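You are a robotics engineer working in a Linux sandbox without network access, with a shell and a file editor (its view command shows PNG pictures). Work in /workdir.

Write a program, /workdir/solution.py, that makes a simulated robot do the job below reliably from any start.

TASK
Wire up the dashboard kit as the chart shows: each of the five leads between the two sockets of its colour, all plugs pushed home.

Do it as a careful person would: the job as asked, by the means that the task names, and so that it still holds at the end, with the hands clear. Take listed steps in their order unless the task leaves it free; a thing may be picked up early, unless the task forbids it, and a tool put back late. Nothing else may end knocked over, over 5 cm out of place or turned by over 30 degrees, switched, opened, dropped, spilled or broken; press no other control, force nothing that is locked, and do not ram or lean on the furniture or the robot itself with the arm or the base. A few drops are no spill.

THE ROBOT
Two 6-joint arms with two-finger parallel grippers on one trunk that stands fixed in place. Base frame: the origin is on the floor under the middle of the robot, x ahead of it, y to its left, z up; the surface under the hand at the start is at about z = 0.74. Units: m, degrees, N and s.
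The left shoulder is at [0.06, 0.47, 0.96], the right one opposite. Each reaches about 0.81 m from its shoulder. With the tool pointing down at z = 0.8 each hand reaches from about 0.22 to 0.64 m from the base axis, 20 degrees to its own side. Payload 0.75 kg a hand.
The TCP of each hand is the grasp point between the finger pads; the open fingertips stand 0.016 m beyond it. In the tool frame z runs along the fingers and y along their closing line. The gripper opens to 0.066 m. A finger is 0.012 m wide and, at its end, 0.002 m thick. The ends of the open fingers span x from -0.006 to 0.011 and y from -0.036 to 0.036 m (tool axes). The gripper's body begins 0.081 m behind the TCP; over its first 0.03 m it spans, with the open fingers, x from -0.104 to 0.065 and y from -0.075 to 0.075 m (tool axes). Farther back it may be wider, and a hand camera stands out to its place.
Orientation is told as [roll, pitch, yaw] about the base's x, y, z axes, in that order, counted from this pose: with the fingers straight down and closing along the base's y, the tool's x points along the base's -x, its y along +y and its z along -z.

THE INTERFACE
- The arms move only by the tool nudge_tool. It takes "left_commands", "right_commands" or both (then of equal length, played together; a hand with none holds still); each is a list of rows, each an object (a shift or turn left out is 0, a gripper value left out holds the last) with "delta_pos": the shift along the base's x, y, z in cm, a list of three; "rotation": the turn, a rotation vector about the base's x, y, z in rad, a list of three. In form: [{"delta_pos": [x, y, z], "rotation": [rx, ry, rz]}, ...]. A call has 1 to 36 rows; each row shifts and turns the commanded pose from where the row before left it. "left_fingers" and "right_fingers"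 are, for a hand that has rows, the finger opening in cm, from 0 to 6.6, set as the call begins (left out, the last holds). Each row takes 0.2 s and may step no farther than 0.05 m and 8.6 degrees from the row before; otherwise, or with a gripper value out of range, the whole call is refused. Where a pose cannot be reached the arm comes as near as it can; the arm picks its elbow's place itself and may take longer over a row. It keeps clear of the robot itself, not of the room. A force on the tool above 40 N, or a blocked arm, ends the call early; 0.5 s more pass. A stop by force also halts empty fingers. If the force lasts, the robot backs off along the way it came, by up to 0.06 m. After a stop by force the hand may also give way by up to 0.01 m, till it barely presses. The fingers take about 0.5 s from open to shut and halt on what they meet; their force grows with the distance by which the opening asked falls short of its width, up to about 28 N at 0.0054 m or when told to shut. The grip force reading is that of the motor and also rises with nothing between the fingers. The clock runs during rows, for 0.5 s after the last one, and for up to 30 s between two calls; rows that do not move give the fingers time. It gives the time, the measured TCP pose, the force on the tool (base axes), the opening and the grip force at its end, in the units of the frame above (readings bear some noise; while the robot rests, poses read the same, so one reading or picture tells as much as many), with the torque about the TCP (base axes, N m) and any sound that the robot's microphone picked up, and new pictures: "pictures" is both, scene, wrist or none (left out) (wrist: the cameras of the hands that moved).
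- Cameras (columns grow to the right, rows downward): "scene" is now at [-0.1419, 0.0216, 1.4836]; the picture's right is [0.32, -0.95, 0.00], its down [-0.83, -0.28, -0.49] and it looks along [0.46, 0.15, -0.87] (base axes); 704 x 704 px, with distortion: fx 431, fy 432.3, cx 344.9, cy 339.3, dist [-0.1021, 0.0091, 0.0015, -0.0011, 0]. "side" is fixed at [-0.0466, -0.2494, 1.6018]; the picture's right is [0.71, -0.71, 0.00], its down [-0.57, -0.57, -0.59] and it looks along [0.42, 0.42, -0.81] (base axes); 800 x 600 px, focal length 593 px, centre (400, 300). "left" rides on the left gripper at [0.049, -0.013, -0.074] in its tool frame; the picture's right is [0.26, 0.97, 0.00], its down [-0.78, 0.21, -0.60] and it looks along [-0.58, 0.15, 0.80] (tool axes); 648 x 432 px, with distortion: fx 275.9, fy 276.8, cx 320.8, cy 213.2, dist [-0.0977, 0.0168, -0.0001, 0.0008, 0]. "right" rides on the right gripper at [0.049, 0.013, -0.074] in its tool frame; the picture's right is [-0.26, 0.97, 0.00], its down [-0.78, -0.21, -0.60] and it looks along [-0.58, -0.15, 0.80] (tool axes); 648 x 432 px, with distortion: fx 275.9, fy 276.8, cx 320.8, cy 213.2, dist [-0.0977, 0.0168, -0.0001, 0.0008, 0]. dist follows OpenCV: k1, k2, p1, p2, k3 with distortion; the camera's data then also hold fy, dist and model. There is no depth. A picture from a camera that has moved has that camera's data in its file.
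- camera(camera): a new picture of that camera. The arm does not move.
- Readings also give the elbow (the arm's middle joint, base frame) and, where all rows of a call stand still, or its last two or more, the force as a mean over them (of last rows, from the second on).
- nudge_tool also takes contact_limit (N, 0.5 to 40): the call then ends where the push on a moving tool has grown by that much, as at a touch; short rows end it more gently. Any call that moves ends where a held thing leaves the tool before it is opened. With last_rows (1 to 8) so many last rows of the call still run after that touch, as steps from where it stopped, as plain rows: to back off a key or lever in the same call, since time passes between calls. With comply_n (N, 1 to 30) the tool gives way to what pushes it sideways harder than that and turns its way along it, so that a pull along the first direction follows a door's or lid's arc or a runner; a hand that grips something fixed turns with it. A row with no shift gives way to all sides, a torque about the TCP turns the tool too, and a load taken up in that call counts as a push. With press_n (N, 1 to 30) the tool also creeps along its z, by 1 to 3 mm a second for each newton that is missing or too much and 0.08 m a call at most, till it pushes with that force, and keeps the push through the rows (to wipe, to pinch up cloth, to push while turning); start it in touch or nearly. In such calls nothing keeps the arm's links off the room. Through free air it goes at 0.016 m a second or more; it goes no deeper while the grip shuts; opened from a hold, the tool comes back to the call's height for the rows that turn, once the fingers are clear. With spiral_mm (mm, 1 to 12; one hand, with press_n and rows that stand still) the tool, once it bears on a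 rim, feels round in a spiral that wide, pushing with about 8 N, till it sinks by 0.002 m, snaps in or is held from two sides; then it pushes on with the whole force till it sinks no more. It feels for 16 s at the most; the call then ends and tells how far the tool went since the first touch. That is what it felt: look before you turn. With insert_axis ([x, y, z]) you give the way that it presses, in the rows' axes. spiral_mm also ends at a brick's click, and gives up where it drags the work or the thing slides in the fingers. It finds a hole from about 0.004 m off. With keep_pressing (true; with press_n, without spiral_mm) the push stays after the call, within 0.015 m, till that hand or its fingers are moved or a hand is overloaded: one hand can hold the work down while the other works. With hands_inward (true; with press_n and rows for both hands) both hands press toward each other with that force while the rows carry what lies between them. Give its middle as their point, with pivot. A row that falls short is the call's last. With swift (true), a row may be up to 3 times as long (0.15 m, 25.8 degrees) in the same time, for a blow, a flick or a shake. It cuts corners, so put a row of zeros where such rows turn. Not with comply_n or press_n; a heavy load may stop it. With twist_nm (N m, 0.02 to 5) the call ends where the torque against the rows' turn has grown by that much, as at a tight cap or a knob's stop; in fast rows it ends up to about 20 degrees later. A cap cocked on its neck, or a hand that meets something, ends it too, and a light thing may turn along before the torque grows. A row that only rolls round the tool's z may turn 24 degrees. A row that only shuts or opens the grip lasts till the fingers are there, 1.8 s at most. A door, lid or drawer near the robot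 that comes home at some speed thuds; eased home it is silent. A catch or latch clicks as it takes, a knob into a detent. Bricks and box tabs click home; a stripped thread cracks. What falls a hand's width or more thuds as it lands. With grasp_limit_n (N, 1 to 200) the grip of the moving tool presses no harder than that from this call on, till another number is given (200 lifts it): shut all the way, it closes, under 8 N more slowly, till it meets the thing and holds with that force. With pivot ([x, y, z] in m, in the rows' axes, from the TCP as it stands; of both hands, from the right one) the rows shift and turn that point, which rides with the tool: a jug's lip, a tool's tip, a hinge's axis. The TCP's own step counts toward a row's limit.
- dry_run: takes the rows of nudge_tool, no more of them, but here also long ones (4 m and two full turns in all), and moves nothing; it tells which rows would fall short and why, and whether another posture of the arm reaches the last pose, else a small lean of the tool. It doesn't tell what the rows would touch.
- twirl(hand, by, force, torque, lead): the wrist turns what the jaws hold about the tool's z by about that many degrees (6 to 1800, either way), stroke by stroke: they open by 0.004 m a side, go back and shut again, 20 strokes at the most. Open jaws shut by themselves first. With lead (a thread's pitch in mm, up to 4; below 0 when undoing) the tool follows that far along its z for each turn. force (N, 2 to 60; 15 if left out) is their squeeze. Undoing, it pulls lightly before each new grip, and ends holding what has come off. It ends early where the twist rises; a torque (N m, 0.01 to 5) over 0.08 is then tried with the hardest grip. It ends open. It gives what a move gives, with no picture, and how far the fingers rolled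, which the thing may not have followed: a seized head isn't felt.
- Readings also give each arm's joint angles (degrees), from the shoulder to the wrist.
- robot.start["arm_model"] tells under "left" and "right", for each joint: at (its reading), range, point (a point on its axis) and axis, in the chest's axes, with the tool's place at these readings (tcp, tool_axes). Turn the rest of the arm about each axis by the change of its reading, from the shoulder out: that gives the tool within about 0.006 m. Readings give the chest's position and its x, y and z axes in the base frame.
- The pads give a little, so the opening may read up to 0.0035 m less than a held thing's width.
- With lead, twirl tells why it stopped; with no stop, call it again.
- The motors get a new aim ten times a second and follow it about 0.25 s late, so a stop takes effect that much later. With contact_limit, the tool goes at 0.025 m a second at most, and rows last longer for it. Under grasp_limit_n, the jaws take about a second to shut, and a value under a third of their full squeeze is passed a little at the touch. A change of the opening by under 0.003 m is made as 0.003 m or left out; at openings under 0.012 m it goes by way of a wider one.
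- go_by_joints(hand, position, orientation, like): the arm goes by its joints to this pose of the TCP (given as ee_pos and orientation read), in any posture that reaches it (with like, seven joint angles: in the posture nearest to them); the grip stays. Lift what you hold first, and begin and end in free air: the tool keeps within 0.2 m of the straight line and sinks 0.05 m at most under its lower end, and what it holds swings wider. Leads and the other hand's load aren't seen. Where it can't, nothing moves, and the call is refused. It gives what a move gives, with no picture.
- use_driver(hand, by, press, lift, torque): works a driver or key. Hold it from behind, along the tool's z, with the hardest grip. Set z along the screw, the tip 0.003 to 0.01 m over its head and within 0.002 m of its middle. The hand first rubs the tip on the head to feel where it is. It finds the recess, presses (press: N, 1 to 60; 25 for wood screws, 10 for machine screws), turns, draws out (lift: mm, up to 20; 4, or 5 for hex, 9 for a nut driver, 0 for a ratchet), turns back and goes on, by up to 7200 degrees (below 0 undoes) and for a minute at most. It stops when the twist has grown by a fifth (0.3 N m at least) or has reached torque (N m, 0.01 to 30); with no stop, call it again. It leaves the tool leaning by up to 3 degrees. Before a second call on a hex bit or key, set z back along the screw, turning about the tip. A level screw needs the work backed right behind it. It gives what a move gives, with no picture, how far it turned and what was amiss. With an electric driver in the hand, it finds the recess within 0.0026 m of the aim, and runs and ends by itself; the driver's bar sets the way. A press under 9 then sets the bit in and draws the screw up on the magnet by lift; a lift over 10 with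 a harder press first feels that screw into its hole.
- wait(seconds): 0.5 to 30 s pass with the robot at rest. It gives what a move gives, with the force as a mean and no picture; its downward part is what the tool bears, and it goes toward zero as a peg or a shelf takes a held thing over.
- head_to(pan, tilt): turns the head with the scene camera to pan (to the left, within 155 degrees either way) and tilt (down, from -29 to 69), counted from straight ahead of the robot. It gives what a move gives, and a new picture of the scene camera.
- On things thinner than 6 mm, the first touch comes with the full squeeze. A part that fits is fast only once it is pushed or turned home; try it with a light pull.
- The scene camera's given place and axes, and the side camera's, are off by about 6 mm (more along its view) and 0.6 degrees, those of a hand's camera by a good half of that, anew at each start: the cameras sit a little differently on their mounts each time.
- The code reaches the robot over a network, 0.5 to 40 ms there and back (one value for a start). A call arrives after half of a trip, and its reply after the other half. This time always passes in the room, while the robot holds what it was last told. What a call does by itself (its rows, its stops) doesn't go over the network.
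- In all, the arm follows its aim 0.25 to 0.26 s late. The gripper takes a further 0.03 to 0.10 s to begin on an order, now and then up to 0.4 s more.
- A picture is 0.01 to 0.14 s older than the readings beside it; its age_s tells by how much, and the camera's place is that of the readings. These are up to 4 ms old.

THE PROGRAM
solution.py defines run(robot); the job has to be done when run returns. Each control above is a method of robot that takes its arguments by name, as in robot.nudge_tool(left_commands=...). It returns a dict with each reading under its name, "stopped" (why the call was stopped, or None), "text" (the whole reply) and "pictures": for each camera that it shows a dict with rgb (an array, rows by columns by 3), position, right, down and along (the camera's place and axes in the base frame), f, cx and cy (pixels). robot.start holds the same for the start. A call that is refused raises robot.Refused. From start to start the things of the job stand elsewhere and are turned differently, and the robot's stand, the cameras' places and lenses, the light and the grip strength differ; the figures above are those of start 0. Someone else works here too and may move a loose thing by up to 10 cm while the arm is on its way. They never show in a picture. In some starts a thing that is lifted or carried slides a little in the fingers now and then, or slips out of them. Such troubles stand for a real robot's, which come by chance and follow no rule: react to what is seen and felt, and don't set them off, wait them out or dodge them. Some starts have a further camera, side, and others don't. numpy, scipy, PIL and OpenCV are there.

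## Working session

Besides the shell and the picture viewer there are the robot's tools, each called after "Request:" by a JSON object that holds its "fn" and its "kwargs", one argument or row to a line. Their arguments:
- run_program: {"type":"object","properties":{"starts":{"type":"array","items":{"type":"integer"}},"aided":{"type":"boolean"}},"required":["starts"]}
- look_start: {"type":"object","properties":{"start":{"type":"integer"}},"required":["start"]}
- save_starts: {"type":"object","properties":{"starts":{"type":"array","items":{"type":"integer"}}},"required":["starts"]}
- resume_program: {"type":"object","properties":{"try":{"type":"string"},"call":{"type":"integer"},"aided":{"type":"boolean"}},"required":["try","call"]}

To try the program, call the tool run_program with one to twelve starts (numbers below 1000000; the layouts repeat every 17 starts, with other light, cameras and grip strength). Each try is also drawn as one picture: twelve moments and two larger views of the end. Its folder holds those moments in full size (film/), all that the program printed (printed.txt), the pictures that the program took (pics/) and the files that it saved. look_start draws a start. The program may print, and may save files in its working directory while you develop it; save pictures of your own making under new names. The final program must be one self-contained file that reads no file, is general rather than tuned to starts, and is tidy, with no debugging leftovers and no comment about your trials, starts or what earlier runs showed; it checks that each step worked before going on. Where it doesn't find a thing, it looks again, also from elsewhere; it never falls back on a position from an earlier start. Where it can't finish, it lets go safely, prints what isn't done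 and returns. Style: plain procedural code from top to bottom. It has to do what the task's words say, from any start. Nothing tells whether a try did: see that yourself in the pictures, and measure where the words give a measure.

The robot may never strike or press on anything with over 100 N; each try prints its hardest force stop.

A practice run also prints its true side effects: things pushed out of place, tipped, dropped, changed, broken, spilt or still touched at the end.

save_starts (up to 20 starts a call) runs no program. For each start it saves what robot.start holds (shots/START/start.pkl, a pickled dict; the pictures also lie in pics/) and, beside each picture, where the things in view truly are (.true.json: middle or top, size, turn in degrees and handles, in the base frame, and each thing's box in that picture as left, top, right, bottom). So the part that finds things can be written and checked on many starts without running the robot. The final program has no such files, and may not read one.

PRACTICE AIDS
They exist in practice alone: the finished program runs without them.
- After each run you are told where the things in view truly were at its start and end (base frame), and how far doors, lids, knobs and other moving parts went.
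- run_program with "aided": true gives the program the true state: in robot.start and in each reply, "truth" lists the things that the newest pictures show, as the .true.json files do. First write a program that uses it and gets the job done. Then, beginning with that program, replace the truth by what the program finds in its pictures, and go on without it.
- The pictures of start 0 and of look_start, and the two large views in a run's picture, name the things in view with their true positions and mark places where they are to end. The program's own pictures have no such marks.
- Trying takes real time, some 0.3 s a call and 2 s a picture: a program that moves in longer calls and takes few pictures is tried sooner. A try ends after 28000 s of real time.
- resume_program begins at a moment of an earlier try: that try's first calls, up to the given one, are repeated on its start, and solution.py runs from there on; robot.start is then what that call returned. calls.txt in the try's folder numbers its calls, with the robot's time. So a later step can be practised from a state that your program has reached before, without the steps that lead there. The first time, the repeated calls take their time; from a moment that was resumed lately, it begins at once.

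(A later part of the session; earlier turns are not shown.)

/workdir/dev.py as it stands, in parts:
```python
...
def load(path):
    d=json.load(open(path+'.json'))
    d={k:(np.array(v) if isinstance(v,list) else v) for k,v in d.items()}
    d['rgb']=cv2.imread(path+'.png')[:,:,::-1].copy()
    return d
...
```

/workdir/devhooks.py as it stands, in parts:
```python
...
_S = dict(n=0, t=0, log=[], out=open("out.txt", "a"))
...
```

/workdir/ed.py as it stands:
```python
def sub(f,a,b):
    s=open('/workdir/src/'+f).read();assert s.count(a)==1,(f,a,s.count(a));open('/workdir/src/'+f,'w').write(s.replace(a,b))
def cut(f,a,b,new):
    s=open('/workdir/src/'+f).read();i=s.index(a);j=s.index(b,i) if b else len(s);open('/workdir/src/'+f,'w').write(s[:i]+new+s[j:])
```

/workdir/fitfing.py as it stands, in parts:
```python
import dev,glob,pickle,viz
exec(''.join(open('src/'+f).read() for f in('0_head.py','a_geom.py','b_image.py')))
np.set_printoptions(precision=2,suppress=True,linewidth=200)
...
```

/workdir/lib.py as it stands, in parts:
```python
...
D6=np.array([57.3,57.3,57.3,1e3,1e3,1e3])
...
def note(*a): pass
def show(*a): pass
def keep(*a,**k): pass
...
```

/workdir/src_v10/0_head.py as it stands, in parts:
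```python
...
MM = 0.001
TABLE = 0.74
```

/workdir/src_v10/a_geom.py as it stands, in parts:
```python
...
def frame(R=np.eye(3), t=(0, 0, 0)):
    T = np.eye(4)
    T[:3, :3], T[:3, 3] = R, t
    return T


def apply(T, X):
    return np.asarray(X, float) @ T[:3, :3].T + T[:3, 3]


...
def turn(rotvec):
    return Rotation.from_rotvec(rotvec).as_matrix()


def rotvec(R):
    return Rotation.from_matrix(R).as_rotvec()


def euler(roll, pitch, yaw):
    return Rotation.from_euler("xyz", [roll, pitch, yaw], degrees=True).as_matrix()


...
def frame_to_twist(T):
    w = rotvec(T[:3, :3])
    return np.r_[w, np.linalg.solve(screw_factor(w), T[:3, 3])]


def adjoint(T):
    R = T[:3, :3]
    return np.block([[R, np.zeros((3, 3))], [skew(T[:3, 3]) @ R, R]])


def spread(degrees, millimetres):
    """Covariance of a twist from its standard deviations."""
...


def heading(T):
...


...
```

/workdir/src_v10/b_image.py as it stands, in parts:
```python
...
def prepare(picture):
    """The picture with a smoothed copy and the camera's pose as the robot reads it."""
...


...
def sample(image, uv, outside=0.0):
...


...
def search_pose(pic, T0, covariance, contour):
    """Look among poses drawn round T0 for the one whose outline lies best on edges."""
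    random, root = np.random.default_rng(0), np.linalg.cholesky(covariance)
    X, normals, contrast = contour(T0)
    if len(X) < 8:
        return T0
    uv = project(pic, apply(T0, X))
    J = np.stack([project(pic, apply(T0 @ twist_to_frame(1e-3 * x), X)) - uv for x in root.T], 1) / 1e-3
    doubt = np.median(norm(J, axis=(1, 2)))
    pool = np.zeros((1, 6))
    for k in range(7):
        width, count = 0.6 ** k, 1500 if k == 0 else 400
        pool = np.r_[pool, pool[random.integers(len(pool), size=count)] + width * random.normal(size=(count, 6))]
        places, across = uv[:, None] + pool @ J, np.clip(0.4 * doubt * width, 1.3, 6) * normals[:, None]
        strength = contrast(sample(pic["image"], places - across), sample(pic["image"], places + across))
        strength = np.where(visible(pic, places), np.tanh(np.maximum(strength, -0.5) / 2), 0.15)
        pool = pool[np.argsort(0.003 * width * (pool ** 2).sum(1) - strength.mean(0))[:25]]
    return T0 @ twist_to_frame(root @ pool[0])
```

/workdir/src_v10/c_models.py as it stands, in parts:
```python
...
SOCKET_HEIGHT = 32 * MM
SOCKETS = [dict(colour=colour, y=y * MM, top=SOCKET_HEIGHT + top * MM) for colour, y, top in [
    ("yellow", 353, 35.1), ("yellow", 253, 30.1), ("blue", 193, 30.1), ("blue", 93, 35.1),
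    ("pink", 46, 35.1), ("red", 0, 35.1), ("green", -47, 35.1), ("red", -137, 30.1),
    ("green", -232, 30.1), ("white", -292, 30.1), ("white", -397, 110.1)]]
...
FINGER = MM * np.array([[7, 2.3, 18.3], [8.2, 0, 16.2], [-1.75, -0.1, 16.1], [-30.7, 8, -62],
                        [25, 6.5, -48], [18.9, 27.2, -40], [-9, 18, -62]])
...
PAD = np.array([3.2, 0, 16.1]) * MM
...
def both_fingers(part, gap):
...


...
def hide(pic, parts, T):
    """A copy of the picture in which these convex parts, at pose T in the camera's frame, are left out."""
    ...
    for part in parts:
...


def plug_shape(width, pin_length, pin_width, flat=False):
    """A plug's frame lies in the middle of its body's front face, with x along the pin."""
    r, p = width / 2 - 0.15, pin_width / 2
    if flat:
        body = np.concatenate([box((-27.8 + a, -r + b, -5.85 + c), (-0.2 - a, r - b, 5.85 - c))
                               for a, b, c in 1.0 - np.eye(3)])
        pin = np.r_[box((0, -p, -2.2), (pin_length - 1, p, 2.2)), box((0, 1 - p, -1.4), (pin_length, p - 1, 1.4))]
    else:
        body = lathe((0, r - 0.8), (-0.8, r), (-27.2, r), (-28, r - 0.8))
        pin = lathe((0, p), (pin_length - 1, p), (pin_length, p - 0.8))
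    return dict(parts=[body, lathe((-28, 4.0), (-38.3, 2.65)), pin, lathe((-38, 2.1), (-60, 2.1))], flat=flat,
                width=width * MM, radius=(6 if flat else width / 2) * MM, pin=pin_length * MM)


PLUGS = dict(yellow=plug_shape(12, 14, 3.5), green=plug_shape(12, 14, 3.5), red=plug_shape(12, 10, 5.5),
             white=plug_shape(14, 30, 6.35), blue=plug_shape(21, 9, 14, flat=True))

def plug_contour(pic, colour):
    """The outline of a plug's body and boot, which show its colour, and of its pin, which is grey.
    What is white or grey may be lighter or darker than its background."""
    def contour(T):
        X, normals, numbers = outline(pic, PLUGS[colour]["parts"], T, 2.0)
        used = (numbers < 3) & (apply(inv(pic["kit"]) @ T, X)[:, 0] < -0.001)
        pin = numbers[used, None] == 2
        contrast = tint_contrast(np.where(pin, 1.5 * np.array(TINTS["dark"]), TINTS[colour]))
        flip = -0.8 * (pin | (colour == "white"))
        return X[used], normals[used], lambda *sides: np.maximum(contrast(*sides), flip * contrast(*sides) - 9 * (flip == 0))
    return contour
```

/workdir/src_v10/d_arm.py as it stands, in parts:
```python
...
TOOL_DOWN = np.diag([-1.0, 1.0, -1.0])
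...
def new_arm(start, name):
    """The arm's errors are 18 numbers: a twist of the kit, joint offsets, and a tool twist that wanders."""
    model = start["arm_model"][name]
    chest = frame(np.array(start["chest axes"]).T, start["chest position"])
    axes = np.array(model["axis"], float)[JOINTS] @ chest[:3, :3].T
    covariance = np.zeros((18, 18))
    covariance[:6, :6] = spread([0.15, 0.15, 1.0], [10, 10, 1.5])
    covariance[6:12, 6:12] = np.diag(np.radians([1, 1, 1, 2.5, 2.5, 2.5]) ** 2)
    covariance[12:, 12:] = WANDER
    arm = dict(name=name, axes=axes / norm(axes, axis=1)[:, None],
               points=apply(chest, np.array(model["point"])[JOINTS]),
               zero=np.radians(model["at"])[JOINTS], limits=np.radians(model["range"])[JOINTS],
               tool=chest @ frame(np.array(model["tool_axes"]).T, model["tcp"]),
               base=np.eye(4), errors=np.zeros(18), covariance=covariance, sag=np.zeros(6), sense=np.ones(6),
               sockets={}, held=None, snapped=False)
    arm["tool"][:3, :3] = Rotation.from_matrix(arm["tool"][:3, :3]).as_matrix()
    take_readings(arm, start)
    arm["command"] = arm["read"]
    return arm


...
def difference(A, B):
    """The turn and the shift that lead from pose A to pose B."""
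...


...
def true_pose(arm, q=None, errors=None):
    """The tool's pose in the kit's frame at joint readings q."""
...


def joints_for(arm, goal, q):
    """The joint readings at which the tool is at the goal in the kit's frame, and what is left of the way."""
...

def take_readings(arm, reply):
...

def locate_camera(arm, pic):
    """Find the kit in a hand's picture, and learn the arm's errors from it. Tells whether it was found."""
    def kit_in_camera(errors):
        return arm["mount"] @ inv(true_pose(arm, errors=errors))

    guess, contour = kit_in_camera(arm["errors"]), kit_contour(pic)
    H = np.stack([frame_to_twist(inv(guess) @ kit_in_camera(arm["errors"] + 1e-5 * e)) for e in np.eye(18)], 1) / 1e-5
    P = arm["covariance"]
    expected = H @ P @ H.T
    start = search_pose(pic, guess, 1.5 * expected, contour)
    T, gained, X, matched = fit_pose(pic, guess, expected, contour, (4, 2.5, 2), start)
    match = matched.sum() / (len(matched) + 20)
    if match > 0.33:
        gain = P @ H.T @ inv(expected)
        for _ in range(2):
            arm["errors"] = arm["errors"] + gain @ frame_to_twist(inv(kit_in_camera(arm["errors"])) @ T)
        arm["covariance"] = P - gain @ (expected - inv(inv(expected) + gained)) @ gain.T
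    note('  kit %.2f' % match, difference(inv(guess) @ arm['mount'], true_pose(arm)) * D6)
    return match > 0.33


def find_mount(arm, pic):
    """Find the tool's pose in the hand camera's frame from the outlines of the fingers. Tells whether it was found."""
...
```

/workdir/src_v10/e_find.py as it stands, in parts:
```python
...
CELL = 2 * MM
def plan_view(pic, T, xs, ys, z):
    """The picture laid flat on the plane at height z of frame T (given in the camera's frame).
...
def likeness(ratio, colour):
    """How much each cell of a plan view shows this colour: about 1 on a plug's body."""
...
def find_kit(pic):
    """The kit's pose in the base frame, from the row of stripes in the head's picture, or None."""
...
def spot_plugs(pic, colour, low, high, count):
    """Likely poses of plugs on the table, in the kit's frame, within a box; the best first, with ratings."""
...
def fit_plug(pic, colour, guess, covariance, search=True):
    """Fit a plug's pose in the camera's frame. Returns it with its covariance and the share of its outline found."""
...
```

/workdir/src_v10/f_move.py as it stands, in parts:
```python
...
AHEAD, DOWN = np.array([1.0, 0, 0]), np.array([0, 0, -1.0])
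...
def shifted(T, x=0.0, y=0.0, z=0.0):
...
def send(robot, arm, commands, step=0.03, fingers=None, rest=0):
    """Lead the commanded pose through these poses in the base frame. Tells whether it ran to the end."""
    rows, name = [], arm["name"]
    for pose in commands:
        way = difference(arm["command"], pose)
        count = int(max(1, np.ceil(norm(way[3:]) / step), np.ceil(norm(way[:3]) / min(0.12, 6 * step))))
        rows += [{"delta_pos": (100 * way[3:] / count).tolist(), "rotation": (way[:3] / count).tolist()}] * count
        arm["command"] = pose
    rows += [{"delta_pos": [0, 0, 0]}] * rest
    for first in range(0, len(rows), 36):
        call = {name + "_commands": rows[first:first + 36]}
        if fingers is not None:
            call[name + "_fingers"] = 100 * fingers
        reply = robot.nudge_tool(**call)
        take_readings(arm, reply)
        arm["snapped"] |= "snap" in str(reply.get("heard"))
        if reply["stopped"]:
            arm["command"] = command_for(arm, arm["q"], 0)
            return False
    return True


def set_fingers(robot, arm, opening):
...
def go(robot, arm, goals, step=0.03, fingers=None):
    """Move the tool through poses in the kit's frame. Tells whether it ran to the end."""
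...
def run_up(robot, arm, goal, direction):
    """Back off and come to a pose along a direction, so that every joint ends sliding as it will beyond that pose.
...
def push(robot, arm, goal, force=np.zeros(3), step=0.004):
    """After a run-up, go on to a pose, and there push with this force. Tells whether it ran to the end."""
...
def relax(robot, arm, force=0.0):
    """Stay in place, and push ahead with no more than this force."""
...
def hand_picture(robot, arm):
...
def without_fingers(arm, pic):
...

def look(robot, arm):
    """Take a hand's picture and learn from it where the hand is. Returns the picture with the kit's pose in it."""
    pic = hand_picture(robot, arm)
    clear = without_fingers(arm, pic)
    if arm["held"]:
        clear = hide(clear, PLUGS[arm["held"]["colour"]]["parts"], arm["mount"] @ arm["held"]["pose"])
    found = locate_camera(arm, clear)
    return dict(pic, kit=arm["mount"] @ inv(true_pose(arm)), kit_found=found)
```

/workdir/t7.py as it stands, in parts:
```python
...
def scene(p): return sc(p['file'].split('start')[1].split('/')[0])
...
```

```bash
cd /workdir && cat > src/g_pick.py <<'E'
# ---------------------------------------------------------------- picking a plug up and putting it down

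CARRY_HEIGHT = 0.072
CORD_LENGTH = 0.38
HANG_REACH = 0.62
BOOT = -0.0355


def about_middle(degrees, millimetres):
    """Covariance of a plug's pose from standard deviations about the middle of its body."""
    move = adjoint(frame(t=[-0.014, 0, 0]))
    return move @ spread(degrees, millimetres) @ move.T


def middle_of(pose):
    return apply(pose, [-0.014, 0, 0])


def grip_pose(colour, tilt, place=0.0):
    """The tool's pose in a plug's frame: fingertips at the table, far enough back to clear the device,
    and at least as far back as place."""
    t = np.radians(tilt)
    ahead = 0.005 * np.cos(t) + 0.041 * max(np.tan(np.radians(20.3) - t), 0)
    x = min(-0.014 + 0.006 * np.tan(t), -ahead - 0.005, place)
    tip = [x, 0, 0.005 * abs(np.sin(t)) - PLUGS[colour]["radius"] + 0.0005]
    return frame(euler(0, -tilt, 0) @ TOOL_DOWN, tip) @ frame(t=-PAD)


def tool_at(colour, pose, grip):
    """The tool's pose for a grip on a plug that may lie askew: as on a level one, and never down in the table."""
    level = frame(euler(0, 0, heading(pose)), middle_of(pose)) @ frame(t=[0.014, 0, 0])
    level[2, 3] = max(PLUGS[colour]["radius"], level[2, 3] - 0.0015)
    tool = level @ grip
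    return shifted(tool, z=max(0, -apply(tool, np.concatenate(both_fingers(FINGER, 0.015)))[:, 2].min() - 0.0005))


def see_on_table(arm, pic, colour, guess, covariance):
    """A lying plug's pose in the kit's frame from a hand's picture, its covariance, and whether it was found."""
    T, fitted, match = fit_plug(without_fingers(arm, pic), colour, pic["kit"] @ guess, covariance)
    note('  on table %.2f' % match, frame_to_twist(inv(pic["kit"] @ guess) @ T) * D6, middle_of(inv(pic['kit']) @ T)[2] * 1000)
    show(pic, colour, T)
    keep('table', colour=colour, T=T, guess=guess, prior=covariance, kit=pic['kit'], mount=arm['mount'], gap=arm['gap'], hand=arm['name'], truth=_S.get('truth'))
    return (inv(pic["kit"]) @ T, fitted, True) if match > 0.3 else (guess, covariance, False)


def see_held(arm, pic, covariance):
    """Refit the pose of the held plug in the tool's frame. Tells whether it was found."""
    held = arm["held"]
    near_finger = both_fingers(FINGER, arm["gap"])[int(inv(arm["mount"])[1, 3] < 0)]
    T, fitted, match = fit_plug(hide(pic, [near_finger], arm["mount"]), held["colour"],
                                arm["mount"] @ held["pose"], covariance)
    note('  held %.2f' % match, frame_to_twist(inv(arm["mount"] @ held["pose"]) @ T) * D6)
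    show(pic, held["colour"], T)
    keep('held', colour=held['colour'], T=T, guess=arm['mount'] @ held['pose'], prior=covariance, kit=pic['kit'], mount=arm['mount'], gap=arm['gap'], hand=arm['name'], truth=_S.get('truth'), base=arm['base'])
    if match > 0.3:
        held.update(pose=inv(arm["mount"]) @ T, covariance=fitted)
    return match > 0.3


def still_held(arm):
    return arm["held"]["gaps"][0] < arm["gap"] < arm["held"]["gaps"][1]


def close_on(robot, arm, colour, pose, neatly):
    """Shut the fingers on the plug at this pose. Tells whether it is held; neatly: by its body, and alone."""
    set_fingers(robot, arm, 0)
    in_tool, width = inv(true_pose(arm)) @ pose, PLUGS[colour]["width"]
    side, along = np.array([0, np.sign(in_tool[1, 1]), 0]), in_tool[:3, 0] * [1, 0, 1] / norm(in_tool[[0, 2], 0])
    arm["held"] = dict(colour=colour, pose=frame(np.c_[along, side, np.cross(along, side)], in_tool[:3, 3] * [1, 0, 1]),
                       covariance=about_middle([1, 2, 1], [1.5, 0.5, 1]),
                       gaps=(width - 0.003, width + 0.0005) if neatly else (0.002, width + 0.006))
    note('  closed', arm['gap'], frame_to_twist(inv(arm['held']['pose']) @ inv(grip_pose(colour, 20))) * D6)
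    return still_held(arm)


def travel(robot, arm, goal, fingers=None):
    """Rise, cross the table and come down to a pose in the kit's frame. Tells whether it ran to the end."""
    here = true_pose(arm)
    height = max(goal[2, 3], CARRY_HEIGHT)
    way = [shifted(goal, z=height - goal[2, 3]), goal] if goal[2, 3] < height else [goal]
    if here[2, 3] < height - 0.01:
        way.insert(0, shifted(here, z=height - here[2, 3]))
    return go(robot, arm, way, 0.02 if arm["held"] else 0.035, fingers)


def pick(robot, arm, colour, pose, grip, neatly):
    """Take the plug that lies near this pose with this grip. Tells whether it is held."""
    if not travel(robot, arm, shifted(pose @ grip, z=0.055), PLUGS[colour]["width"] + 0.009):
        return False
    doubt = about_middle([1 + 4 * PLUGS[colour]["flat"], 6, 8], [6, 6, 2.5])
    pose, doubt, found = see_on_table(arm, look(robot, arm), colour, pose, doubt)
    if neatly and not found:
        return False
    run_up(robot, arm, shifted(tool_at(colour, pose, grip), z=0.016), DOWN)
    pose, _, _ = see_on_table(arm, look(robot, arm), colour, pose, doubt + about_middle(0.7, 1.2))
    tool = tool_at(colour, pose, grip)
    for _ in range(3):
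        if run_up(robot, arm, shifted(tool, z=0.016), DOWN) < 0.0015:
            break
    push(robot, arm, tool, step=0.006)
    note('  down', difference(tool, true_pose(arm)) * D6, arm['force'])
    if close_on(robot, arm, colour, pose, neatly):
        return True
    let_go(robot, arm)
    return False


def let_go(robot, arm):
    """Open the fingers and lift the hand."""
    set_fingers(robot, arm, max(arm["gap"], PLUGS[arm["held"]["colour"]]["width"]) + 0.01)
    arm["held"] = None
    go(robot, arm, [shifted(true_pose(arm), x=-0.005, z=0.05)], 0.015)


def put_down(robot, arm, pose):
    """Lay the held plug on the table at this pose, and let go. Tells whether it got there."""
    tool = tool_at(arm["held"]["colour"], pose, inv(arm["held"]["pose"]))
    arrived = still_held(arm) and travel(robot, arm, shifted(tool, z=0.02)) and still_held(arm)
    if arrived:
        go(robot, arm, [shifted(tool, z=0.002)], 0.01)
    elif still_held(arm):
        go(robot, arm, [shifted(true_pose(arm), z=tool[2, 3] + 0.035 - true_pose(arm)[2, 3])], 0.015)
    let_go(robot, arm)
    return arrived


def shoulder_to(arm, point):
    """The level way from the arm's shoulder to a point in the kit's frame."""
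    return point[:2] - apply(arm["base"], arm["points"][0])[:2]


def hanging(arm, point, height, share=1.0, level=TOOL_DOWN):
    """The tool's pose from which the held lead hangs over this point: the hand points away from its shoulder
    and a little down. With a share below 1 it is turned back towards the orientation level."""
    way = shoulder_to(arm, point)
    raised = euler(0, -60, np.degrees(np.arctan2(way[1], way[0]))) @ TOOL_DOWN
    beyond = share * min(0.03, HANG_REACH - norm(way)) * way / norm(way)
    return frame(turn(share * rotvec(raised @ level.T)) @ level, [*(point[:2] + beyond), height])


def bow_between(A, B):
    """Points along a cord that lies in a plain bow between two plugs, seen from above."""
    t = np.linspace(0, 1, 14)[:, None]
    weights = np.hstack([(1 - t) ** 3, 3 * t * (1 - t) ** 2, 3 * t ** 2 * (1 - t), t ** 3])
    for depth in np.arange(0.06, 0.3, 0.02):
        cord = weights @ np.r_[apply(A, [[-0.038, 0, 0], [-depth, 0, 0]]), apply(B, [[-depth, 0, 0], [-0.038, 0, 0]])]
        if norm(np.diff(cord[:, :2], axis=0), axis=1).sum() > CORD_LENGTH:
            break
    return cord[:, :2]


def draw_out(robot, arm, landing, goal):
    """Lift the held plug till its lead hangs free of all others, and lay the lead down again on top of them:
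    the other plug at the pose landing, the cord in a bow towards the held plug's goal. Tells whether that went well."""
    here, pin = true_pose(arm), PLUGS[arm["held"]["colour"]]["pin"]
    tip, length = apply(landing, [pin, 0, 0]), CORD_LENGTH + 0.062 + pin
    start, top = here[:2, 3], np.array([-0.18, here[1, 3]])
    lift = [shifted(here, z=0.08)] + [hanging(arm, start + share * (top - start), 0.08 + share * (length - 0.03), share, here[:3, :3])
                                      for share in (0.35, 0.7, 1)]
    if not go(robot, arm, lift, 0.015) or not go(robot, arm, [hanging(arm, tip, length + 0.05)], 0.012):
        return False
    send(robot, arm, [], rest=8)
    bow, level = bow_between(landing, goal), (goal @ inv(arm["held"]["pose"]))[:3, :3]
    ahead = np.cumsum(norm(np.diff(bow, axis=0), axis=1)[::-1])[::-1] + 0.024
    lay = [hanging(arm, point, max(rest, CARRY_HEIGHT), rest / length, level) for point, rest in zip(bow, ahead)]
    return go(robot, arm, [hanging(arm, tip, length)] + lay, 0.012) and still_held(arm)


E
cat > src/h_insert.py <<'E'
# ---------------------------------------------------------------- plugging in

OBSTACLES = MM * np.array([[[0, -460, 0], [150, 400, 69]], [[0, -442, 0], [80, -352, 144]], [[62, 150, 0], [100, 295, 170]]])
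HAND = MM * np.array([[x, y, z] for x in (-30, 30) for y in np.linspace(-75, 75, 7) for z in (-81, -110)] +
                     [[x, y, z] for x, z in ((-107, -118), (-98, -95), (-80, -103), (-60, -112)) for y in (-22, 0, 22)])
HARDEST_PUSH = 36


def reaches(arm, tool, margin=1.0):
    """Whether the hand can take this pose in the kit's frame, in an easy posture and clear of the devices."""
    X, gap = apply(tool, np.concatenate([HAND] + both_fingers(FINGER, 0.025)))[:, None], 0.002 * margin
    if ((X > OBSTACLES[:, 0] - gap) & (X < OBSTACLES[:, 1] + gap)).all(-1).any():
        return False
    x, y = shoulder_to(arm, tool[:3, 3])
    swing, yaw = np.arctan2(y, x), np.arctan2(-tool[0, 1], tool[1, 1])
    q, left = joints_for(arm, tool, np.array([swing, 0.5, 1.65, 0, 0.8, swing - yaw]) * [arm["axes"][0, 2], 1, 1, 1, 1, arm["axes"][0, 2]])
    q, ease = np.degrees(q), 2 * (1 - margin)
    return (left < 1e-3 and abs(yaw) < 2.6 and q[1] < 64 + ease and q[2] > 45 - ease and abs(q[3]) < 75 + ease
            and q[4] > 11 - ease and abs(q[5]) < 165)


def seat_of(socket, roll=0.0):
    """The pose of a plug that is home in this socket."""
    return frame(euler(roll, 0, 0), [0, socket["y"], SOCKET_HEIGHT])


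def pin_tip(arm, seat):
    """Where the tip of the held plug's pin is, counted from the socket's mouth."""
    held = arm["held"]
    return apply(true_pose(arm) @ held["pose"], [PLUGS[held["colour"]]["pin"], 0, 0]) - seat[:3, 3]


def tool_for(arm, seat, tip):
    """The tool's pose that puts the pin's tip at this place, counted from the socket's mouth."""
    held = arm["held"]
    return shifted(seat, tip[0] - PLUGS[held["colour"]]["pin"], tip[1], tip[2]) @ inv(held["pose"])


def watch(robot, arm, slip):
    """Look at the kit and at the held plug, which may have slipped by so much, or else by a good deal more.
    Tells whether both were found."""
    pic, doubt = look(robot, arm), arm["held"]["covariance"] + slip
    found = see_held(arm, pic, doubt) or see_held(arm, pic, doubt + about_middle([1, 12, 1], [5, 0.5, 3]))
    return found and pic["kit_match"] > 0.25 and still_held(arm)


def line_up(robot, arm, seat, aside):
    """Bring the pin's tip just before the socket, off its middle by aside. Tells whether it got there."""
    pin = PLUGS[arm["held"]["colour"]]["pin"]
    for _ in range(5):
        if not still_held(arm) or not reaches(arm, tool_for(arm, seat, [pin, 0, 0]), -0.5):
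            note('  no way to go in like that', frame_to_twist(inv(arm['held']['pose'])) * D6)
            return False
        run_up(robot, arm, tool_for(arm, seat, [-0.004, *aside]), AHEAD)
        seen = watch(robot, arm, about_middle([0.1, 0.7, 0.2], [0.4, 0.1, 0.2]))
        miss = norm(pin_tip(arm, seat)[1:] - aside)
        note('  lined', pin_tip(arm, seat) * 1000, difference(seat, true_pose(arm) @ arm['held']['pose'])[:3] * 57.3)
        if seen and miss < 0.0008:
            break
    return seen and miss < 0.002


def press_in(robot, arm, seat, aside):
    """Push the pin on, harder where it sticks and with no load sideways. Tells whether it snapped home."""
    pin, depth = PLUGS[arm["held"]["colour"]]["pin"], pin_tip(arm, seat)[0]
    force, free, snaps = np.zeros(3), arm["force"], arm["heard"].count("snap")
    for _ in range(40):
        before = depth
        finished = push(robot, arm, tool_for(arm, seat, [depth + (0.002 if force[0] else 0.003), *aside]), force)
        depth, snapped = pin_tip(arm, seat)[0], arm["heard"].count("snap") > snaps
        note('  push', force[0], pin_tip(arm, seat) * 1000, difference(seat, true_pose(arm) @ arm['held']['pose'])[:3] * 57.3, arm['force'], force[1:])
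        if not finished or snapped or depth > pin + 0.003:
            break
        if depth < 0:
            free = (free + arm["force"]) / 2
        elif depth > 0.002:
            force[1:] = np.clip(force + 0.6 * (arm["force"] - free), -10, 10)[1:]
        if depth - before < 0.001:
            force[0] += 4
            if force[0] > (HARDEST_PUSH if depth > 0.003 else 9):
                break
    if snapped and finished:
        push(robot, arm, tool_for(arm, seat, [min(depth + 0.003, max(depth, pin) + 0.001), *aside]), force * min(1, 10 / max(force[0], 1)))
        note('  push', 0, pin_tip(arm, seat) * 1000, np.zeros(3), arm['force'])
    relax(robot, arm, 2.0)
    watch(robot, arm, about_middle([0.1, 2, 0.3], [1 + max(0, depth - pin) / MM, 0.2, 0.7]))
    note('   seen', pin_tip(arm, seat) * 1000, difference(seat, true_pose(arm) @ arm['held']['pose'])[:3] * 57.3)
    return arm["heard"].count("snap") > snaps


def plug_in(robot, arm, socket, roll):
    """Put the held plug into this socket. Tells whether it went in, and whether it snapped home.
    It is let go of if it went in, else drawn back."""
    seat = seat_of(socket, roll)
    for height in (0.003, 0.012):
        if not travel(robot, arm, tool_for(arm, seat, [-0.025, 0, height])) or not still_held(arm):
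            return False, False
        if watch(robot, arm, about_middle([0.1, 6, 0.3], [2, 0.1, 1])):
            break
    else:
        return False, False
    for aside in MM * np.array([[0, 0], [0, 1.2], [0, -1.2], [1.2, 0], [-1.2, 0], [0, 2.4], [0, -2.4]]):
        note(' try', aside * 1000)
        if not line_up(robot, arm, seat, aside):
            break
        snapped = press_in(robot, arm, seat, aside)
        if snapped or pin_tip(arm, seat)[0] > 0.003:
            note(' snapped', snapped)
            let_go(robot, arm)
            return True, snapped
    go(robot, arm, [shifted(true_pose(arm), x=-0.02)], 0.01)
    return False, False


def stand_out(robot, arm, socket, tool):
    """How far the plug in this socket stands out from home, or None if none is seen there.
    tool is a pose of the hand that would grip it."""
    colour, seat = socket["colour"], seat_of(socket)
    for back, height in ((0.005, 0.04), (0.025, 0.05), (-0.005, 0.06)):
        travel(robot, arm, shifted(tool, x=-back, z=height), PLUGS[colour]["width"] + 0.02)
        pic = without_fingers(arm, look(robot, arm))
        guess, doubt = pic["kit"] @ shifted(seat, x=-0.002), spread([0.1, 1, 1], [0.4 * PLUGS[colour]["pin"] / MM, 0.3, 0.15])
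        T, _, match = fit_plug(pic, colour, guess, doubt)
        note('  in socket %.2f' % match, colour, socket['y'], frame_to_twist(inv(pic['kit'] @ seat) @ T) * D6)
        show(pic, colour, T, 's%d' % (socket['y'] * 1000))
        if match > 0.3 and pic["kit_match"] > 0.25:
            return -(inv(pic["kit"]) @ T)[0, 3]
    return None


def push_home(robot, arm, socket, tilt, roll, short):
    """Take a plug that stands out of its socket by its boot, where it cannot slip, and push it home.
    Tells whether it snapped."""
    colour, seat, snapped = socket["colour"], seat_of(socket, roll), False
    tool = shifted(seat @ grip_pose(colour, tilt, BOOT), x=-short - 0.002)
    if travel(robot, arm, tool, PLUGS[colour]["width"] + 0.009):
        for _ in range(3):
            if run_up(robot, arm, tool, AHEAD) < 0.001:
                break
        if close_on(robot, arm, colour, shifted(seat, x=-short), False):
            snapped = press_in(robot, arm, seat, pin_tip(arm, seat)[1:])
        let_go(robot, arm)
    note(' push_home', snapped)
    return snapped


E
cat > src/i_plan.py <<'E'
# ---------------------------------------------------------------- choosing what to do next

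TILTS = (20, 15, 25, 10, 30, 5)
AREA = (-0.33, -0.53), (-0.012, 0.48)
TURNED_ROUND = frame(euler(0, 0, 180), [-0.028, 0, 0])


def map_table(pic, filled):
    """For each colour, how far each place on the table is from anything of that colour, as the head sees it."""
    xs, ys = [np.arange(a, b, CELL) for a, b in zip(*AREA)]
    ratio, _ = plan_view(pic, pic["kit"], xs, ys, 0)
    distances = {}
    for colour in PLUGS:
        taken = (likeness(ratio, colour) > 0.35) & (xs[:, None] < -0.025)
        for socket in filled:
            taken |= (socket["colour"] == colour) & (xs[:, None] > -0.07) & (np.abs(ys - socket["y"]) < 0.004)
        distances[colour] = CELL * cv2.distanceTransform(np.uint8(~taken), cv2.DIST_L2, 3).clip(0, 50)
    return dict(distances=distances, eye=inv(pic["kit"])[:3, 3])


def room(table, pose, colours, length=0.03):
    """How far a plug at this pose is from leads of these colours, also from their cords in the air by the sockets."""
    X = apply(pose, [[x, 0, 0] for x in np.arange(-length, 0.001, 0.005)])
    X = np.concatenate([np.c_[X[:, :2], share * np.interp(X[:, 0], [-0.14, -0.05], [0.004, 0.03])] for share in (0, 0.5, 1)])
    eye = table["eye"]
    places = np.clip((eye + (X - eye) * eye[2] / (eye[2] - X[:, 2:]))[:, :2], AREA[0], np.subtract(AREA[1], 2 * CELL))
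    return min(sample(table["distances"][colour], ((places - AREA[0]) / CELL)[:, ::-1]).min() for colour in colours)


def other_colours(colour):
    return [other for other in PLUGS if other != colour]


def on_table(colour, x, y, yaw=0):
    return frame(euler(0, 0, yaw), [x, y, PLUGS[colour]["radius"]])


def ways_into(arm, socket):
    """The tilts of the hand and rolls of the plug with which this arm can fill a socket, the easiest first."""
    colour = socket["colour"]
    if socket["y"] not in arm["ways"]:
        arm["ways"][socket["y"]] = [(tilt, roll) for roll in ((0,) if PLUGS[colour]["flat"] else (0, -15, 15)) for tilt in TILTS
                                    if reaches(arm, seat_of(socket, roll) @ grip_pose(colour, tilt))]
    return arm["ways"][socket["y"]]


def way_to(arm, pose, socket):
    """A tilt and a roll with which this arm takes a plug from this pose into a socket, or None."""
    for tilt, roll in ways_into(arm, socket):
        if reaches(arm, pose @ grip_pose(socket["colour"], tilt)):
            return tilt, roll
    return None


def choose_landing(arms, arm, socket, other, table):
    """Where this arm can lay a lead's other plug while it takes one to a socket: at a free place on the side of
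    the other socket, from which it can go there. Returns a cost and the pose, or None."""
    colour, spots = socket["colour"], []
    for x in np.arange(-0.04, -0.13, -0.015) - PLUGS[colour]["pin"]:
        for y in socket["y"] + np.sign(other["y"] - socket["y"]) * np.arange(0.07, 0.24, 0.01):
            pose = on_table(colour, x, y)
            if AREA[0][1] + 0.07 < y < AREA[1][1] - 0.07 and norm(shoulder_to(arm, pose[:3, 3])) < HANG_REACH - 0.03:
                free = min(room(table, pose, other_colours(colour), 0.06), 0.035)
                spots.append((2 * abs(y - other["y"]) - x + 25 * (0.035 - free), pose))
    for cost, pose in sorted(spots, key=lambda spot: spot[0]):
        if all(any(way_to(a, shifted(pose, x=back), other) for a in arms) for back in (0, -0.015)):
            return cost, pose
    return None


def list_targets(arms, plug, plugs, sockets, table):
    """The sockets to which this plug may go now, each with an arm, a cost, and a landing for the lead's other plug.
    A lead with round plugs is drawn out before its first plug goes in. Flat plugs keep their faces up and their order."""
    partners, targets = [other["pose"][1, 3] for other in plugs if other is not plug], []
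    for socket, other in zip(sockets, sockets[::-1]):
        for arm in arms:
            if not ways_into(arm, socket):
                continue
            if socket is other:
                targets.append((0, socket, arm, None))
            elif PLUGS[plug["colour"]]["flat"]:
                sides = [(y - partner) * (socket["y"] - other["y"]) for partner in partners for y in (plug["pose"][1, 3], socket["y"])]
                targets.append((1.5 * sum(side < 0 for side in sides), socket, arm, None))
            else:
                landing = choose_landing(arms, arm, socket, other, table)
                if landing:
                    targets.append((landing[0], socket, arm, landing[1]))
    return targets


def choose_spot(arm, colour, grip, near, targets, table):
    """A free place near a pose, at which this arm can lay a plug down with this grip, or None. If targets are given,
    the plug must be able to go on from there to one of them; if not, the place is close by."""
    spots = []
    for x in np.arange(-0.05, -0.24, -0.015):
        for y in np.arange(AREA[0][1] + 0.06, AREA[1][1] - 0.06, 0.015):
            way = norm([x, y] - near[:2, 3])
            for yaw in (0, -40, 40, -80, 80) if way < (0.3 if targets else 0.09) else ():
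                pose = on_table(colour, x, y, yaw)
                spots.append((way + abs(yaw) / 500 - 15 * min(room(table, pose, PLUGS), 0.025), pose))
    for _, pose in sorted(spots, key=lambda spot: spot[0]):
        if reaches(arm, pose @ grip) and (not targets or any(
                all(way_to(taker, shifted(pose, x=back), socket) for back in (0, -0.012)) for _, socket, taker, _ in targets)):
            return pose
    return None


def choose_move(arms, plug, targets, table):
    """An arm, a grip and a spot, to lay a plug where it is easier to take; or None."""
    colour, places = plug["colour"], (BOOT, 0, -0.02) if plug["failures"] % 2 else (0, -0.02, BOOT)
    grips = [grip_pose(colour, tilt, place) for place in places for tilt in TILTS] + [TURNED_ROUND @ grip_pose(colour, 10)]
    holds = [(arm, grip) for grip in grips for arm in arms if reaches(arm, plug["pose"] @ grip)]
    for wanted in (targets, []):
        for arm, grip in holds[:4]:
            spot = choose_spot(arm, colour, grip, plug["pose"], wanted, table)
            if spot is not None:
                return arm, grip, spot
    return None


def choose(arms, plugs, sockets, table):
    """The next step with these plugs of one lead: a plug, its targets, and its way into a socket.
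    The way is None if the plug has to be moved first; there are no targets if it has to be freed first."""
    options = []
    for plug in plugs:
        free = min([room(table, plug["pose"], other_colours(plug["colour"])), 0.03] +
                   [norm(middle_of(plug["pose"]) - middle_of(other["pose"])) - 0.006 for other in plugs if other is not plug])
        cost = 0.7 * plug["failures"] + 20 * (0.03 - free) + 2 * (plug["rating"] < 0.5)
        if free < 0.011 or plug["failures"] > 1:
            options.append((cost + 2.5, plug, [], None))
            continue
        targets = list_targets(arms, plug, plugs, sockets, table)
        least = min([target[0] for target in targets], default=2)
        distance = min(abs(plug["pose"][1, 3] - socket["y"]) for socket in sockets)
        options.append((cost + least + 1 + distance, plug, [target for target in targets if target[0] < least + 1], None))
        for extra, socket, arm, landing in targets:
            way = way_to(arm, plug["pose"], socket)
            if way:
                options.append((cost + extra + abs(way[0] - 20) / 100 + abs(way[1]) / 100, plug, targets, (socket, arm, *way, landing)))
    return min(options, key=lambda option: option[0])[1:]


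E
cat > src/z_main.py <<'E'
# ---------------------------------------------------------------- the job

ORDER = ("red", "white", "green", "blue", "yellow")
REST = dict(left=[0.33, 0.55, 0.97], right=[0.33, -0.38, 0.97])


def park(robot, arm):
    """Take the empty hand up and out of the way, by its joints if it does not get there otherwise."""
    rest = frame(euler(0, -10, 0) @ TOOL_DOWN, REST[arm["name"]])
    if norm(difference(arm["read"], rest)[3:]) > 0.04:
        send(robot, arm, [shifted(arm["read"], x=-0.02, z=max(0.0, TABLE + 0.13 - arm["read"][2, 3])), rest], 0.04)
    if norm(difference(arm["read"], rest)[3:]) > 0.04 or abs(arm["q"][3]) > 1:
        note('NOTE parking by joints')
        if send(robot, arm, [shifted(arm["read"], z=max(0.02, TABLE + 0.2 - arm["read"][2, 3]))], 0.02, fingers=0.03):
            try:
                take_readings(arm, robot.go_by_joints(hand=arm["name"], position=REST[arm["name"]], orientation=[0, -10, 0],
                                                      like=[0, 0, 0, 100, 0, 70, 0]))
                arm["command"] = arm["read"]
            except robot.Refused:
                print("The", arm["name"], "arm could not be brought back to rest.")


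def survey(robot, arms):
    """A picture of the table from the head, with the kit's pose in it, and that pose in the base frame; or None."""
    for arm in arms:
        park(robot, arm)
    for pan, tilt in ((15, 50), (5, 45), (25, 55), (-10, 50), (40, 50)):
        pic = prepare(robot.head_to(pan=pan, tilt=tilt)["pictures"]["scene"])
        kit = find_kit(pic)
        if kit is not None:
            return pic, kit
    return None, None


def calibrate(robot, arm):
    """Find where the hand's camera sits on the hand, and then where the hand is. Tells whether both were found."""
    side = 1 if arm["name"] == "left" else -1
    for x, y, z, tilt in ((-0.15, 0.2, 0.12, 0), (-0.17, 0.12, 0.1, -5), (-0.15, 0.28, 0.12, 0)):
        goal = frame(euler(0, -tilt, 0) @ TOOL_DOWN, [x, arm["base"][1, 3] + side * y, z])
        go(robot, arm, [goal], fingers=0.04)
        if find_mount(arm, hand_picture(robot, arm)):
            for tilt in (10, 20):
                go(robot, arm, [frame(euler(0, -tilt, 0) @ TOOL_DOWN, goal[:3, 3] + [0.06, 0, -0.02])])
                if look(robot, arm, 0.35)["kit_match"] > 0.35:
                    return True
    return False


def loose_plugs(pic, colour, count, filled):
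    """The likeliest loose plugs of a colour in a picture."""
    for socket in filled:
        pic = hide(pic, PLUGS[socket["colour"]]["parts"], pic["kit"] @ seat_of(socket))
    return [dict(colour=colour, pose=pose, rating=rating) for pose, rating in spot_plugs(pic, colour, *AREA, count)]


def search_by_hand(robot, arms, colour, filled):
    """Look over the table with the hands' cameras for a plug that the head does not show."""
    found = []
    for arm in arms:
        side = 1 if arm["name"] == "left" else -1
        for y in (0.08, 0.3, 0.52) if side > 0 else (0.08, 0.22):
            travel(robot, arm, frame(TOOL_DOWN, [-0.15, arm["base"][1, 3] + side * y, 0.18]), 0.06)
            found += loose_plugs(without_fingers(arm, look(robot, arm)), colour, 1, filled)
        park(robot, arm)
    note('NOTE search by hand', colour, [(p['pose'][:2, 3] * 1000, p['rating']) for p in found])
    return found


def secure(robot, arms, socket, snapped):
    """See to it that the plug in this socket is home. Tells whether it is, or None if there is no plug in it."""
    ways = [(abs(roll), arm, tilt, roll) for arm in arms for tilt, roll in ways_into(arm, socket)[:1]]
    if not ways:
        return snapped
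    _, arm, tilt, roll = min(ways, key=lambda way: way[0])
    for other in arms:
        if other is not arm:
            park(robot, other)
    for pushes in range(4):
        short = stand_out(robot, arm, socket, seat_of(socket) @ grip_pose(socket["colour"], min(tilt, 15)))
        if short is None:
            return None
        if short < (0.002 if snapped else 0.0008):
            return True
        if pushes < 3:
            snapped = push_home(robot, arm, socket, tilt, roll, short)
    return False


def work_on(robot, arms, plugs, sockets, table):
    """One step with a lead. Returns the plug that it took on, whether the step went well,
    and, if it went into a socket, that socket and whether it snapped home."""
    plug, targets, way = choose(arms, plugs, sockets, table)
    colour, pose = plug["colour"], plug["pose"]
    if way is None:
        move = choose_move(arms, plug, targets, table)
        if move is None:
            note('NOTE no move for', colour, pose[:2, 3] * 1000)
            return plug, False, None
        arm, grip, spot = move
        note('MOVE', colour, pose[:2, 3] * 1000, spot[:2, 3] * 1000, arm['name'], heading(spot), len(targets))
        return plug, pick(robot, arm, colour, pose, grip, False) and put_down(robot, arm, spot), None
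    socket, arm, tilt, roll, landing = way
    note('PLUG', colour, pose[:2, 3] * 1000, socket['y'], arm['name'], tilt, roll, None if landing is None else landing[:2, 3] * 1000)
    grip = grip_pose(colour, tilt, -0.019 * (plug["failures"] % 2))
    if not pick(robot, arm, colour, pose, grip, True):
        return plug, False, None
    if landing is None or draw_out(robot, arm, landing, shifted(seat_of(socket, roll), x=-0.03)):
        inside, snapped = plug_in(robot, arm, socket, roll)
        if inside:
            return plug, True, (socket, snapped)
    near = on_table(colour, -0.07, socket["y"])
    spot = choose_spot(arm, colour, inv(arm["held"]["pose"]), near, [], table)
    put_down(robot, arm, near if spot is None else spot)
    return plug, False, None


def wire_up(robot, arms, filled, home):
    """Fill the sockets lead by lead. filled lists those with a plug in them, home those in which it is seen to be home."""
    failed, checked, pops = [], False, 0
    for _ in range(STEPS):
        waiting = [colour for colour in ORDER if sum(socket["colour"] == colour for socket in filled) < 2]
        heard = sum(arm["heard"].count("pop") for arm in arms)
        if heard > pops or not (waiting or checked):
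            note('CHECK')
            for socket in sorted(filled, key=lambda socket: socket["y"]):
                record(socket, secure(robot, arms, socket, socket in home), filled, home)
            checked, pops = not waiting, heard
            continue
        if not waiting:
            return
        pic, _ = survey(robot, arms)
        if pic is None:
            print("The kit is no longer in sight.")
            return
        colour = min(waiting, key=lambda colour: sum(plug["colour"] == colour for plug in failed) // 5)
        sockets = [socket for socket in SOCKETS if socket["colour"] == colour and socket not in filled]
        plugs = loose_plugs(pic, colour, len(sockets), filled)
        note('SURVEY', ['%s %.0f %.0f %.0f (%.2f)' % (p['colour'], *(p['pose'][:2, 3] * 1000), heading(p['pose']), p['rating']) for p in plugs])
        if not plugs or plugs[0]["rating"] < 0.5:
            plugs = sorted(plugs + search_by_hand(robot, arms, colour, filled), key=lambda plug: -plug["rating"])[:1]
        if not plugs:
            failed += 3 * [dict(colour=colour, pose=np.eye(4))]
            continue
        for plug in plugs:
            plug["failures"] = sum(other["colour"] == colour and norm(middle_of(other["pose"]) - middle_of(plug["pose"])) < 0.015
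                                   for other in failed)
        plug, went_well, plugged = work_on(robot, arms, plugs, sockets, map_table(pic, filled))
        if plugged:
            record(plugged[0], secure(robot, arms, *plugged), filled, home)
            checked = False
        note('RESULT', went_well)
        if not went_well:
            failed.append(plug)


def record(socket, state, filled, home):
    """Note what a socket was seen to hold: a plug that is home (True), one that is not (False), or none (None)."""
    for sockets, belongs in ((filled, state is not None), (home, state)):
        sockets[:] = [other for other in sockets if other is not socket] + [socket] * bool(belongs)


def run(robot):
    both, filled, home = [new_arm(robot.start, name) for name in ("right", "left")], [], []
    _, kit = survey(robot, both)
    if kit is None:
        print("The kit was not found: no lead is plugged in.")
        return
    arms = []
    for arm in both:
        arm["base"] = inv(kit)
        if calibrate(robot, arm):
            arms.append(arm)
        else:
            print("The", arm["name"], "hand's camera could not be used.")
        park(robot, arm)
    if arms:
        wire_up(robot, arms, filled, home)
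    for arm in both:
        park(robot, arm)
    unfinished = [colour for colour in ORDER if sum(socket["colour"] == colour for socket in home) < 2]
    print("Not done: the lead(s) " + ", ".join(unfinished) + "." if unfinished else "All five leads are plugged in.")


STEPS = 24
E
python - <<'E'
from ed import *
sub('d_arm.py','sockets={}, held=None, snapped=False)','ways={}, held=None, heard="")')
sub('d_arm.py','''def locate_camera(arm, pic):
    """Find the kit in a hand's picture, and learn the arm's errors from it. Tells whether it was found."""''','''def locate_camera(arm, pic, enough):
    """Find the kit in a hand's picture, and learn the arm's errors from it if enough of its outline is found.
    Returns that share."""''')
sub('d_arm.py','if match > 0.33:','if match > enough:')
sub('d_arm.py','return match > 0.33','return match')
sub('f_move.py','arm["snapped"] |= "snap" in str(reply.get("heard"))','arm["heard"] += " " + str(reply.get("heard") or "")')
sub('f_move.py','def look(robot, arm):','def look(robot, arm, enough=0.25):')
sub('f_move.py','found = locate_camera(arm, clear)','match = locate_camera(arm, clear, enough)')
sub('f_move.py','kit_found=found','kit_match=match')
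sub('c_models.py','def plug_shape(width, pin_length, pin_width, flat=False):','def plug_shape(width, pin_length, pin_width, blur, flat=False):')
sub('c_models.py','''with x along the pin."""
    r, p = width / 2 - 0.15, pin_width / 2''','''with x along the pin.
    Its outline shows within its true width by blur."""
    r, p = width / 2 - blur, pin_width / 2''')
sub('c_models.py','-5.85 + c), (-0.2 - a, r - b, 5.85 - c))','blur - 6 + c), (-0.2 - a, r - b, 6 - blur - c))')
cut('c_models.py','PLUGS = dict(','\n\ndef plug_contour','''PLUGS = dict(yellow=plug_shape(12, 14, 3.5, 0.1), green=plug_shape(12, 14, 3.5, 0.14), red=plug_shape(12, 10, 5.5, 0.16),
             white=plug_shape(14, 30, 6.35, 0.12), blue=plug_shape(21, 9, 14, 0.27, flat=True))
''')
sub('b_image.py','np.linalg.cholesky(covariance)','np.linalg.cholesky((covariance + covariance.T) / 2 + 1e-12 * np.eye(6))')
E
cat > tmp/tp.py <<'E'
from lib import *
exec(open('src/z_main.py').read())
for s in map(int,sys.argv[1:]):
    st=pickle.load(open(f'shots/{s}/start.pkl','rb'))
    arms=[new_arm(st,n) for n in ('right','left')]
    pic=prepare(dev.load(glob.glob(f'shots/{s}/pics/*scene.png')[0][:-4]));k=find_kit(pic)
    for a in arms: a['base']=inv(frame(t=[0.498,0.2,0.74]))
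    table=map_table(pic,[]);out=[];t0=time.time()
    for colour in ORDER:
        socks=[x for x in SOCKETS if x['colour']==colour]
        plugs=loose_plugs(pic,colour,2,[])
        for p in plugs:p['failures']=0
        for step in range(6):
            if not socks: break
            plug,targets,way=choose(arms,plugs,socks,table)
            if way is None:
                m=choose_move(arms,plug,targets,table)
                if m is None: out.append('NOMOVE');break
                out.append('%s(%.0f)>%s%.0f,%.0f,%.0f%s'%(colour[0],plug['pose'][1,3]*1000,m[0]['name'][0].upper(),*(m[2][:2,3]*1000),heading(m[2]),'' if targets else 'F'));plug['pose']=m[2]
            else:
                so,arm,tilt,roll,landing=way
                out.append('%s%d%s%d'%(colour[0],so['y']*1000,arm['name'][0].upper(),tilt)+('' if landing is None else '[%.0f,%.0f]'%tuple(landing[:2,3]*1000)))
                socks=[x for x in socks if x is not so];plugs=[p for p in plugs if p is not plug]
                if landing is not None: plugs[0]['pose']=landing
        table['distances'][colour]=table['distances'][colour]*0+.1
    print(s,' '.join(out),'%.0fs'%(time.time()-t0))
E
./py tmp/tp.py 0 1 2 3 4 5 6 7 8 > tmp/a.txt & ./py tmp/tp.py 9 10 11 12 13 14 15 16 > tmp/b.txt; wait; cat tmp/a.txt tmp/b.txt
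```

```text
0 r(-281)>R-50,-230,0 r0L25[-50,-170] r-137L20 w-292R25[-70,-402] w-397R20 g(-90)>L-65,-50,0F g-47L20[-129,-227] g-232R20 b93L15 b(349)>L-125,400,0 b193L15 y353L20[-54,253] y253L15 5s
1 r0L20[-50,-170] r-137L20 w-292R20[-70,-402] w-397R20 g(24)>L-65,55,0F g-47L20[-129,-227] g-232R20 b93L20 b(353)>L-110,400,0 b193L15 y353L20[-54,253] y253L15 3s
2 r(-325)>R-140,-275,0 r0L30[-80,-140] r-137L20 w-292R20[-70,-402] w-397R20 g(114)>L-50,70,0F g-47L20[-129,-227] g-232R20 b93L15 b193L20 y353L20[-54,253] y253L15 5s
3 r(-271)>R-95,-200,0 r0L20[-95,-180] r-137L20 w-292R20[-70,-402] w-397R20 g(18)>L-50,55,0F g-47L20[-129,-227] g-232R20 b93L20 b(339)>L-125,385,0 b193L15 y353L20[-54,253] y253L15 6s
4 r(-311)>R-200,-290,0 r0L25[-50,-120] r-137L20 w-292R20[-70,-402] w-397R20 g(-83)>L-125,-110,0F g-47L20[-129,-227] g-232R20 b93L15 b193L15 y353L20[-54,253] y253L15 7s
5 r(-323)>R-80,-290,-40 r0L25[-50,-120] r-137L20 w-292R20[-70,-402] w-397R20 g(30)>L-50,70,0F g-47L20[-129,-227] g-232R20 b93L10 b(351)>L-65,415,0F b193L20 y353L20[-54,253] y253L15 10s
6 r(-325)>R-110,-260,0 r0L25[-50,-150] r-137L20 w-292R20[-70,-402] w-397R20 g(32)>L-50,70,0F g-47L20[-129,-227] g-232R20 b93L10 b(356)>L-95,400,0 b193L20 y353L20[-54,253] y253L15 8s
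7 r(-315)>R-140,-260,0 r-137L20[-50,-27] r0L20 w(-169)>R-125,-140,0F w-292R20[-70,-402] w-397R20 g(24)>L-80,-20,0F g-47L20[-129,-227] g-232R20 b93L10 b193L15 y353L20[-54,253] y253L15 5s
8 r(-280)>R-50,-185,0 r-137L20[-50,-7] r0L20 w-292R20[-70,-402] w-397R20 g(44)>L-50,-5,0F g-47L20[-129,-227] g-232R20 b93L15 b193L20 y353L20[-54,253] y253L15 6s
9 r(-365)>R-95,-245,0 r-137L20[-50,-7] r0L20 w-292R20[-70,-402] w-397R20 g(43)>L-95,-5,0F g-47L20[-129,-227] g-232R20 b93L15 b193L15 y353L20[-54,253] y253L15 11s
10 r(-323)>R-50,-215,0 r-137L20[-50,-47] r0L20 w-292R20[-70,-402] w-397R20 g(4)>L-50,-35,0F g-47L20[-129,-227] g-232R20 b93L20 b193L20 y353L20[-54,253] y253L15 8s
11 r(-321)>R-80,-230,0 r-137L20[-50,-47] r0L20 w-292R20[-70,-402] w-397R20 g(2)>L-50,-35,0F g-47L20[-129,-227] g-232R20 b93L15 b193L20 y353L20[-54,253] y253L15 8s
12 r(-344)>R-140,-275,0 r-137L30[-50,-47] r0L20 w(-130)>L-50,-170,0F w-292R25[-70,-402] w-397R20 g(2)>L-65,-35,0F g-47L20[-129,-227] g-232R20 b93L20 b193L20 y353L15[-54,253] y253L15 11s
13 r(-300)>R-50,-200,0 r0L20[-50,-170] r-137L20 w-292R20[-70,-402] w-397R20 g(8)>L-50,-35,0F g-47L20[-129,-227] g-232R20 b93L15 b193L20 y353L20[-54,253] y253L15 8s
14 r(-277)>R-125,-200,0 r-137L20[-50,-17] r0L20 w(-222)>R-80,-185,0F w-292R20[-70,-402] w-397R20 g(36)>L-80,-5,0F g-47L20[-54,-177] g-232R20 b93L10 b193L20 y353L20[-54,253] y253L15 7s
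15 r(-342)>R-140,-275,0 r-137L30[-50,3] r0L20 w-292R20[-70,-402] w-397R20 g(54)>L-65,10,0F g-47L20[-129,-227] g-232R20 b93L15 b(369)>L-110,415,0 b193L20 y353L20[-54,253] y253L15 11s
16 r(-342)>R-65,-305,-40 r-137L30[-95,3] r0L20 w-292R20[-70,-402] w-397R20 g(40)>L-50,-5,0F g-47L20[-129,-227] g-232R20 b93L10 b193L15 y353L20[-54,253] y253L15 13s
```

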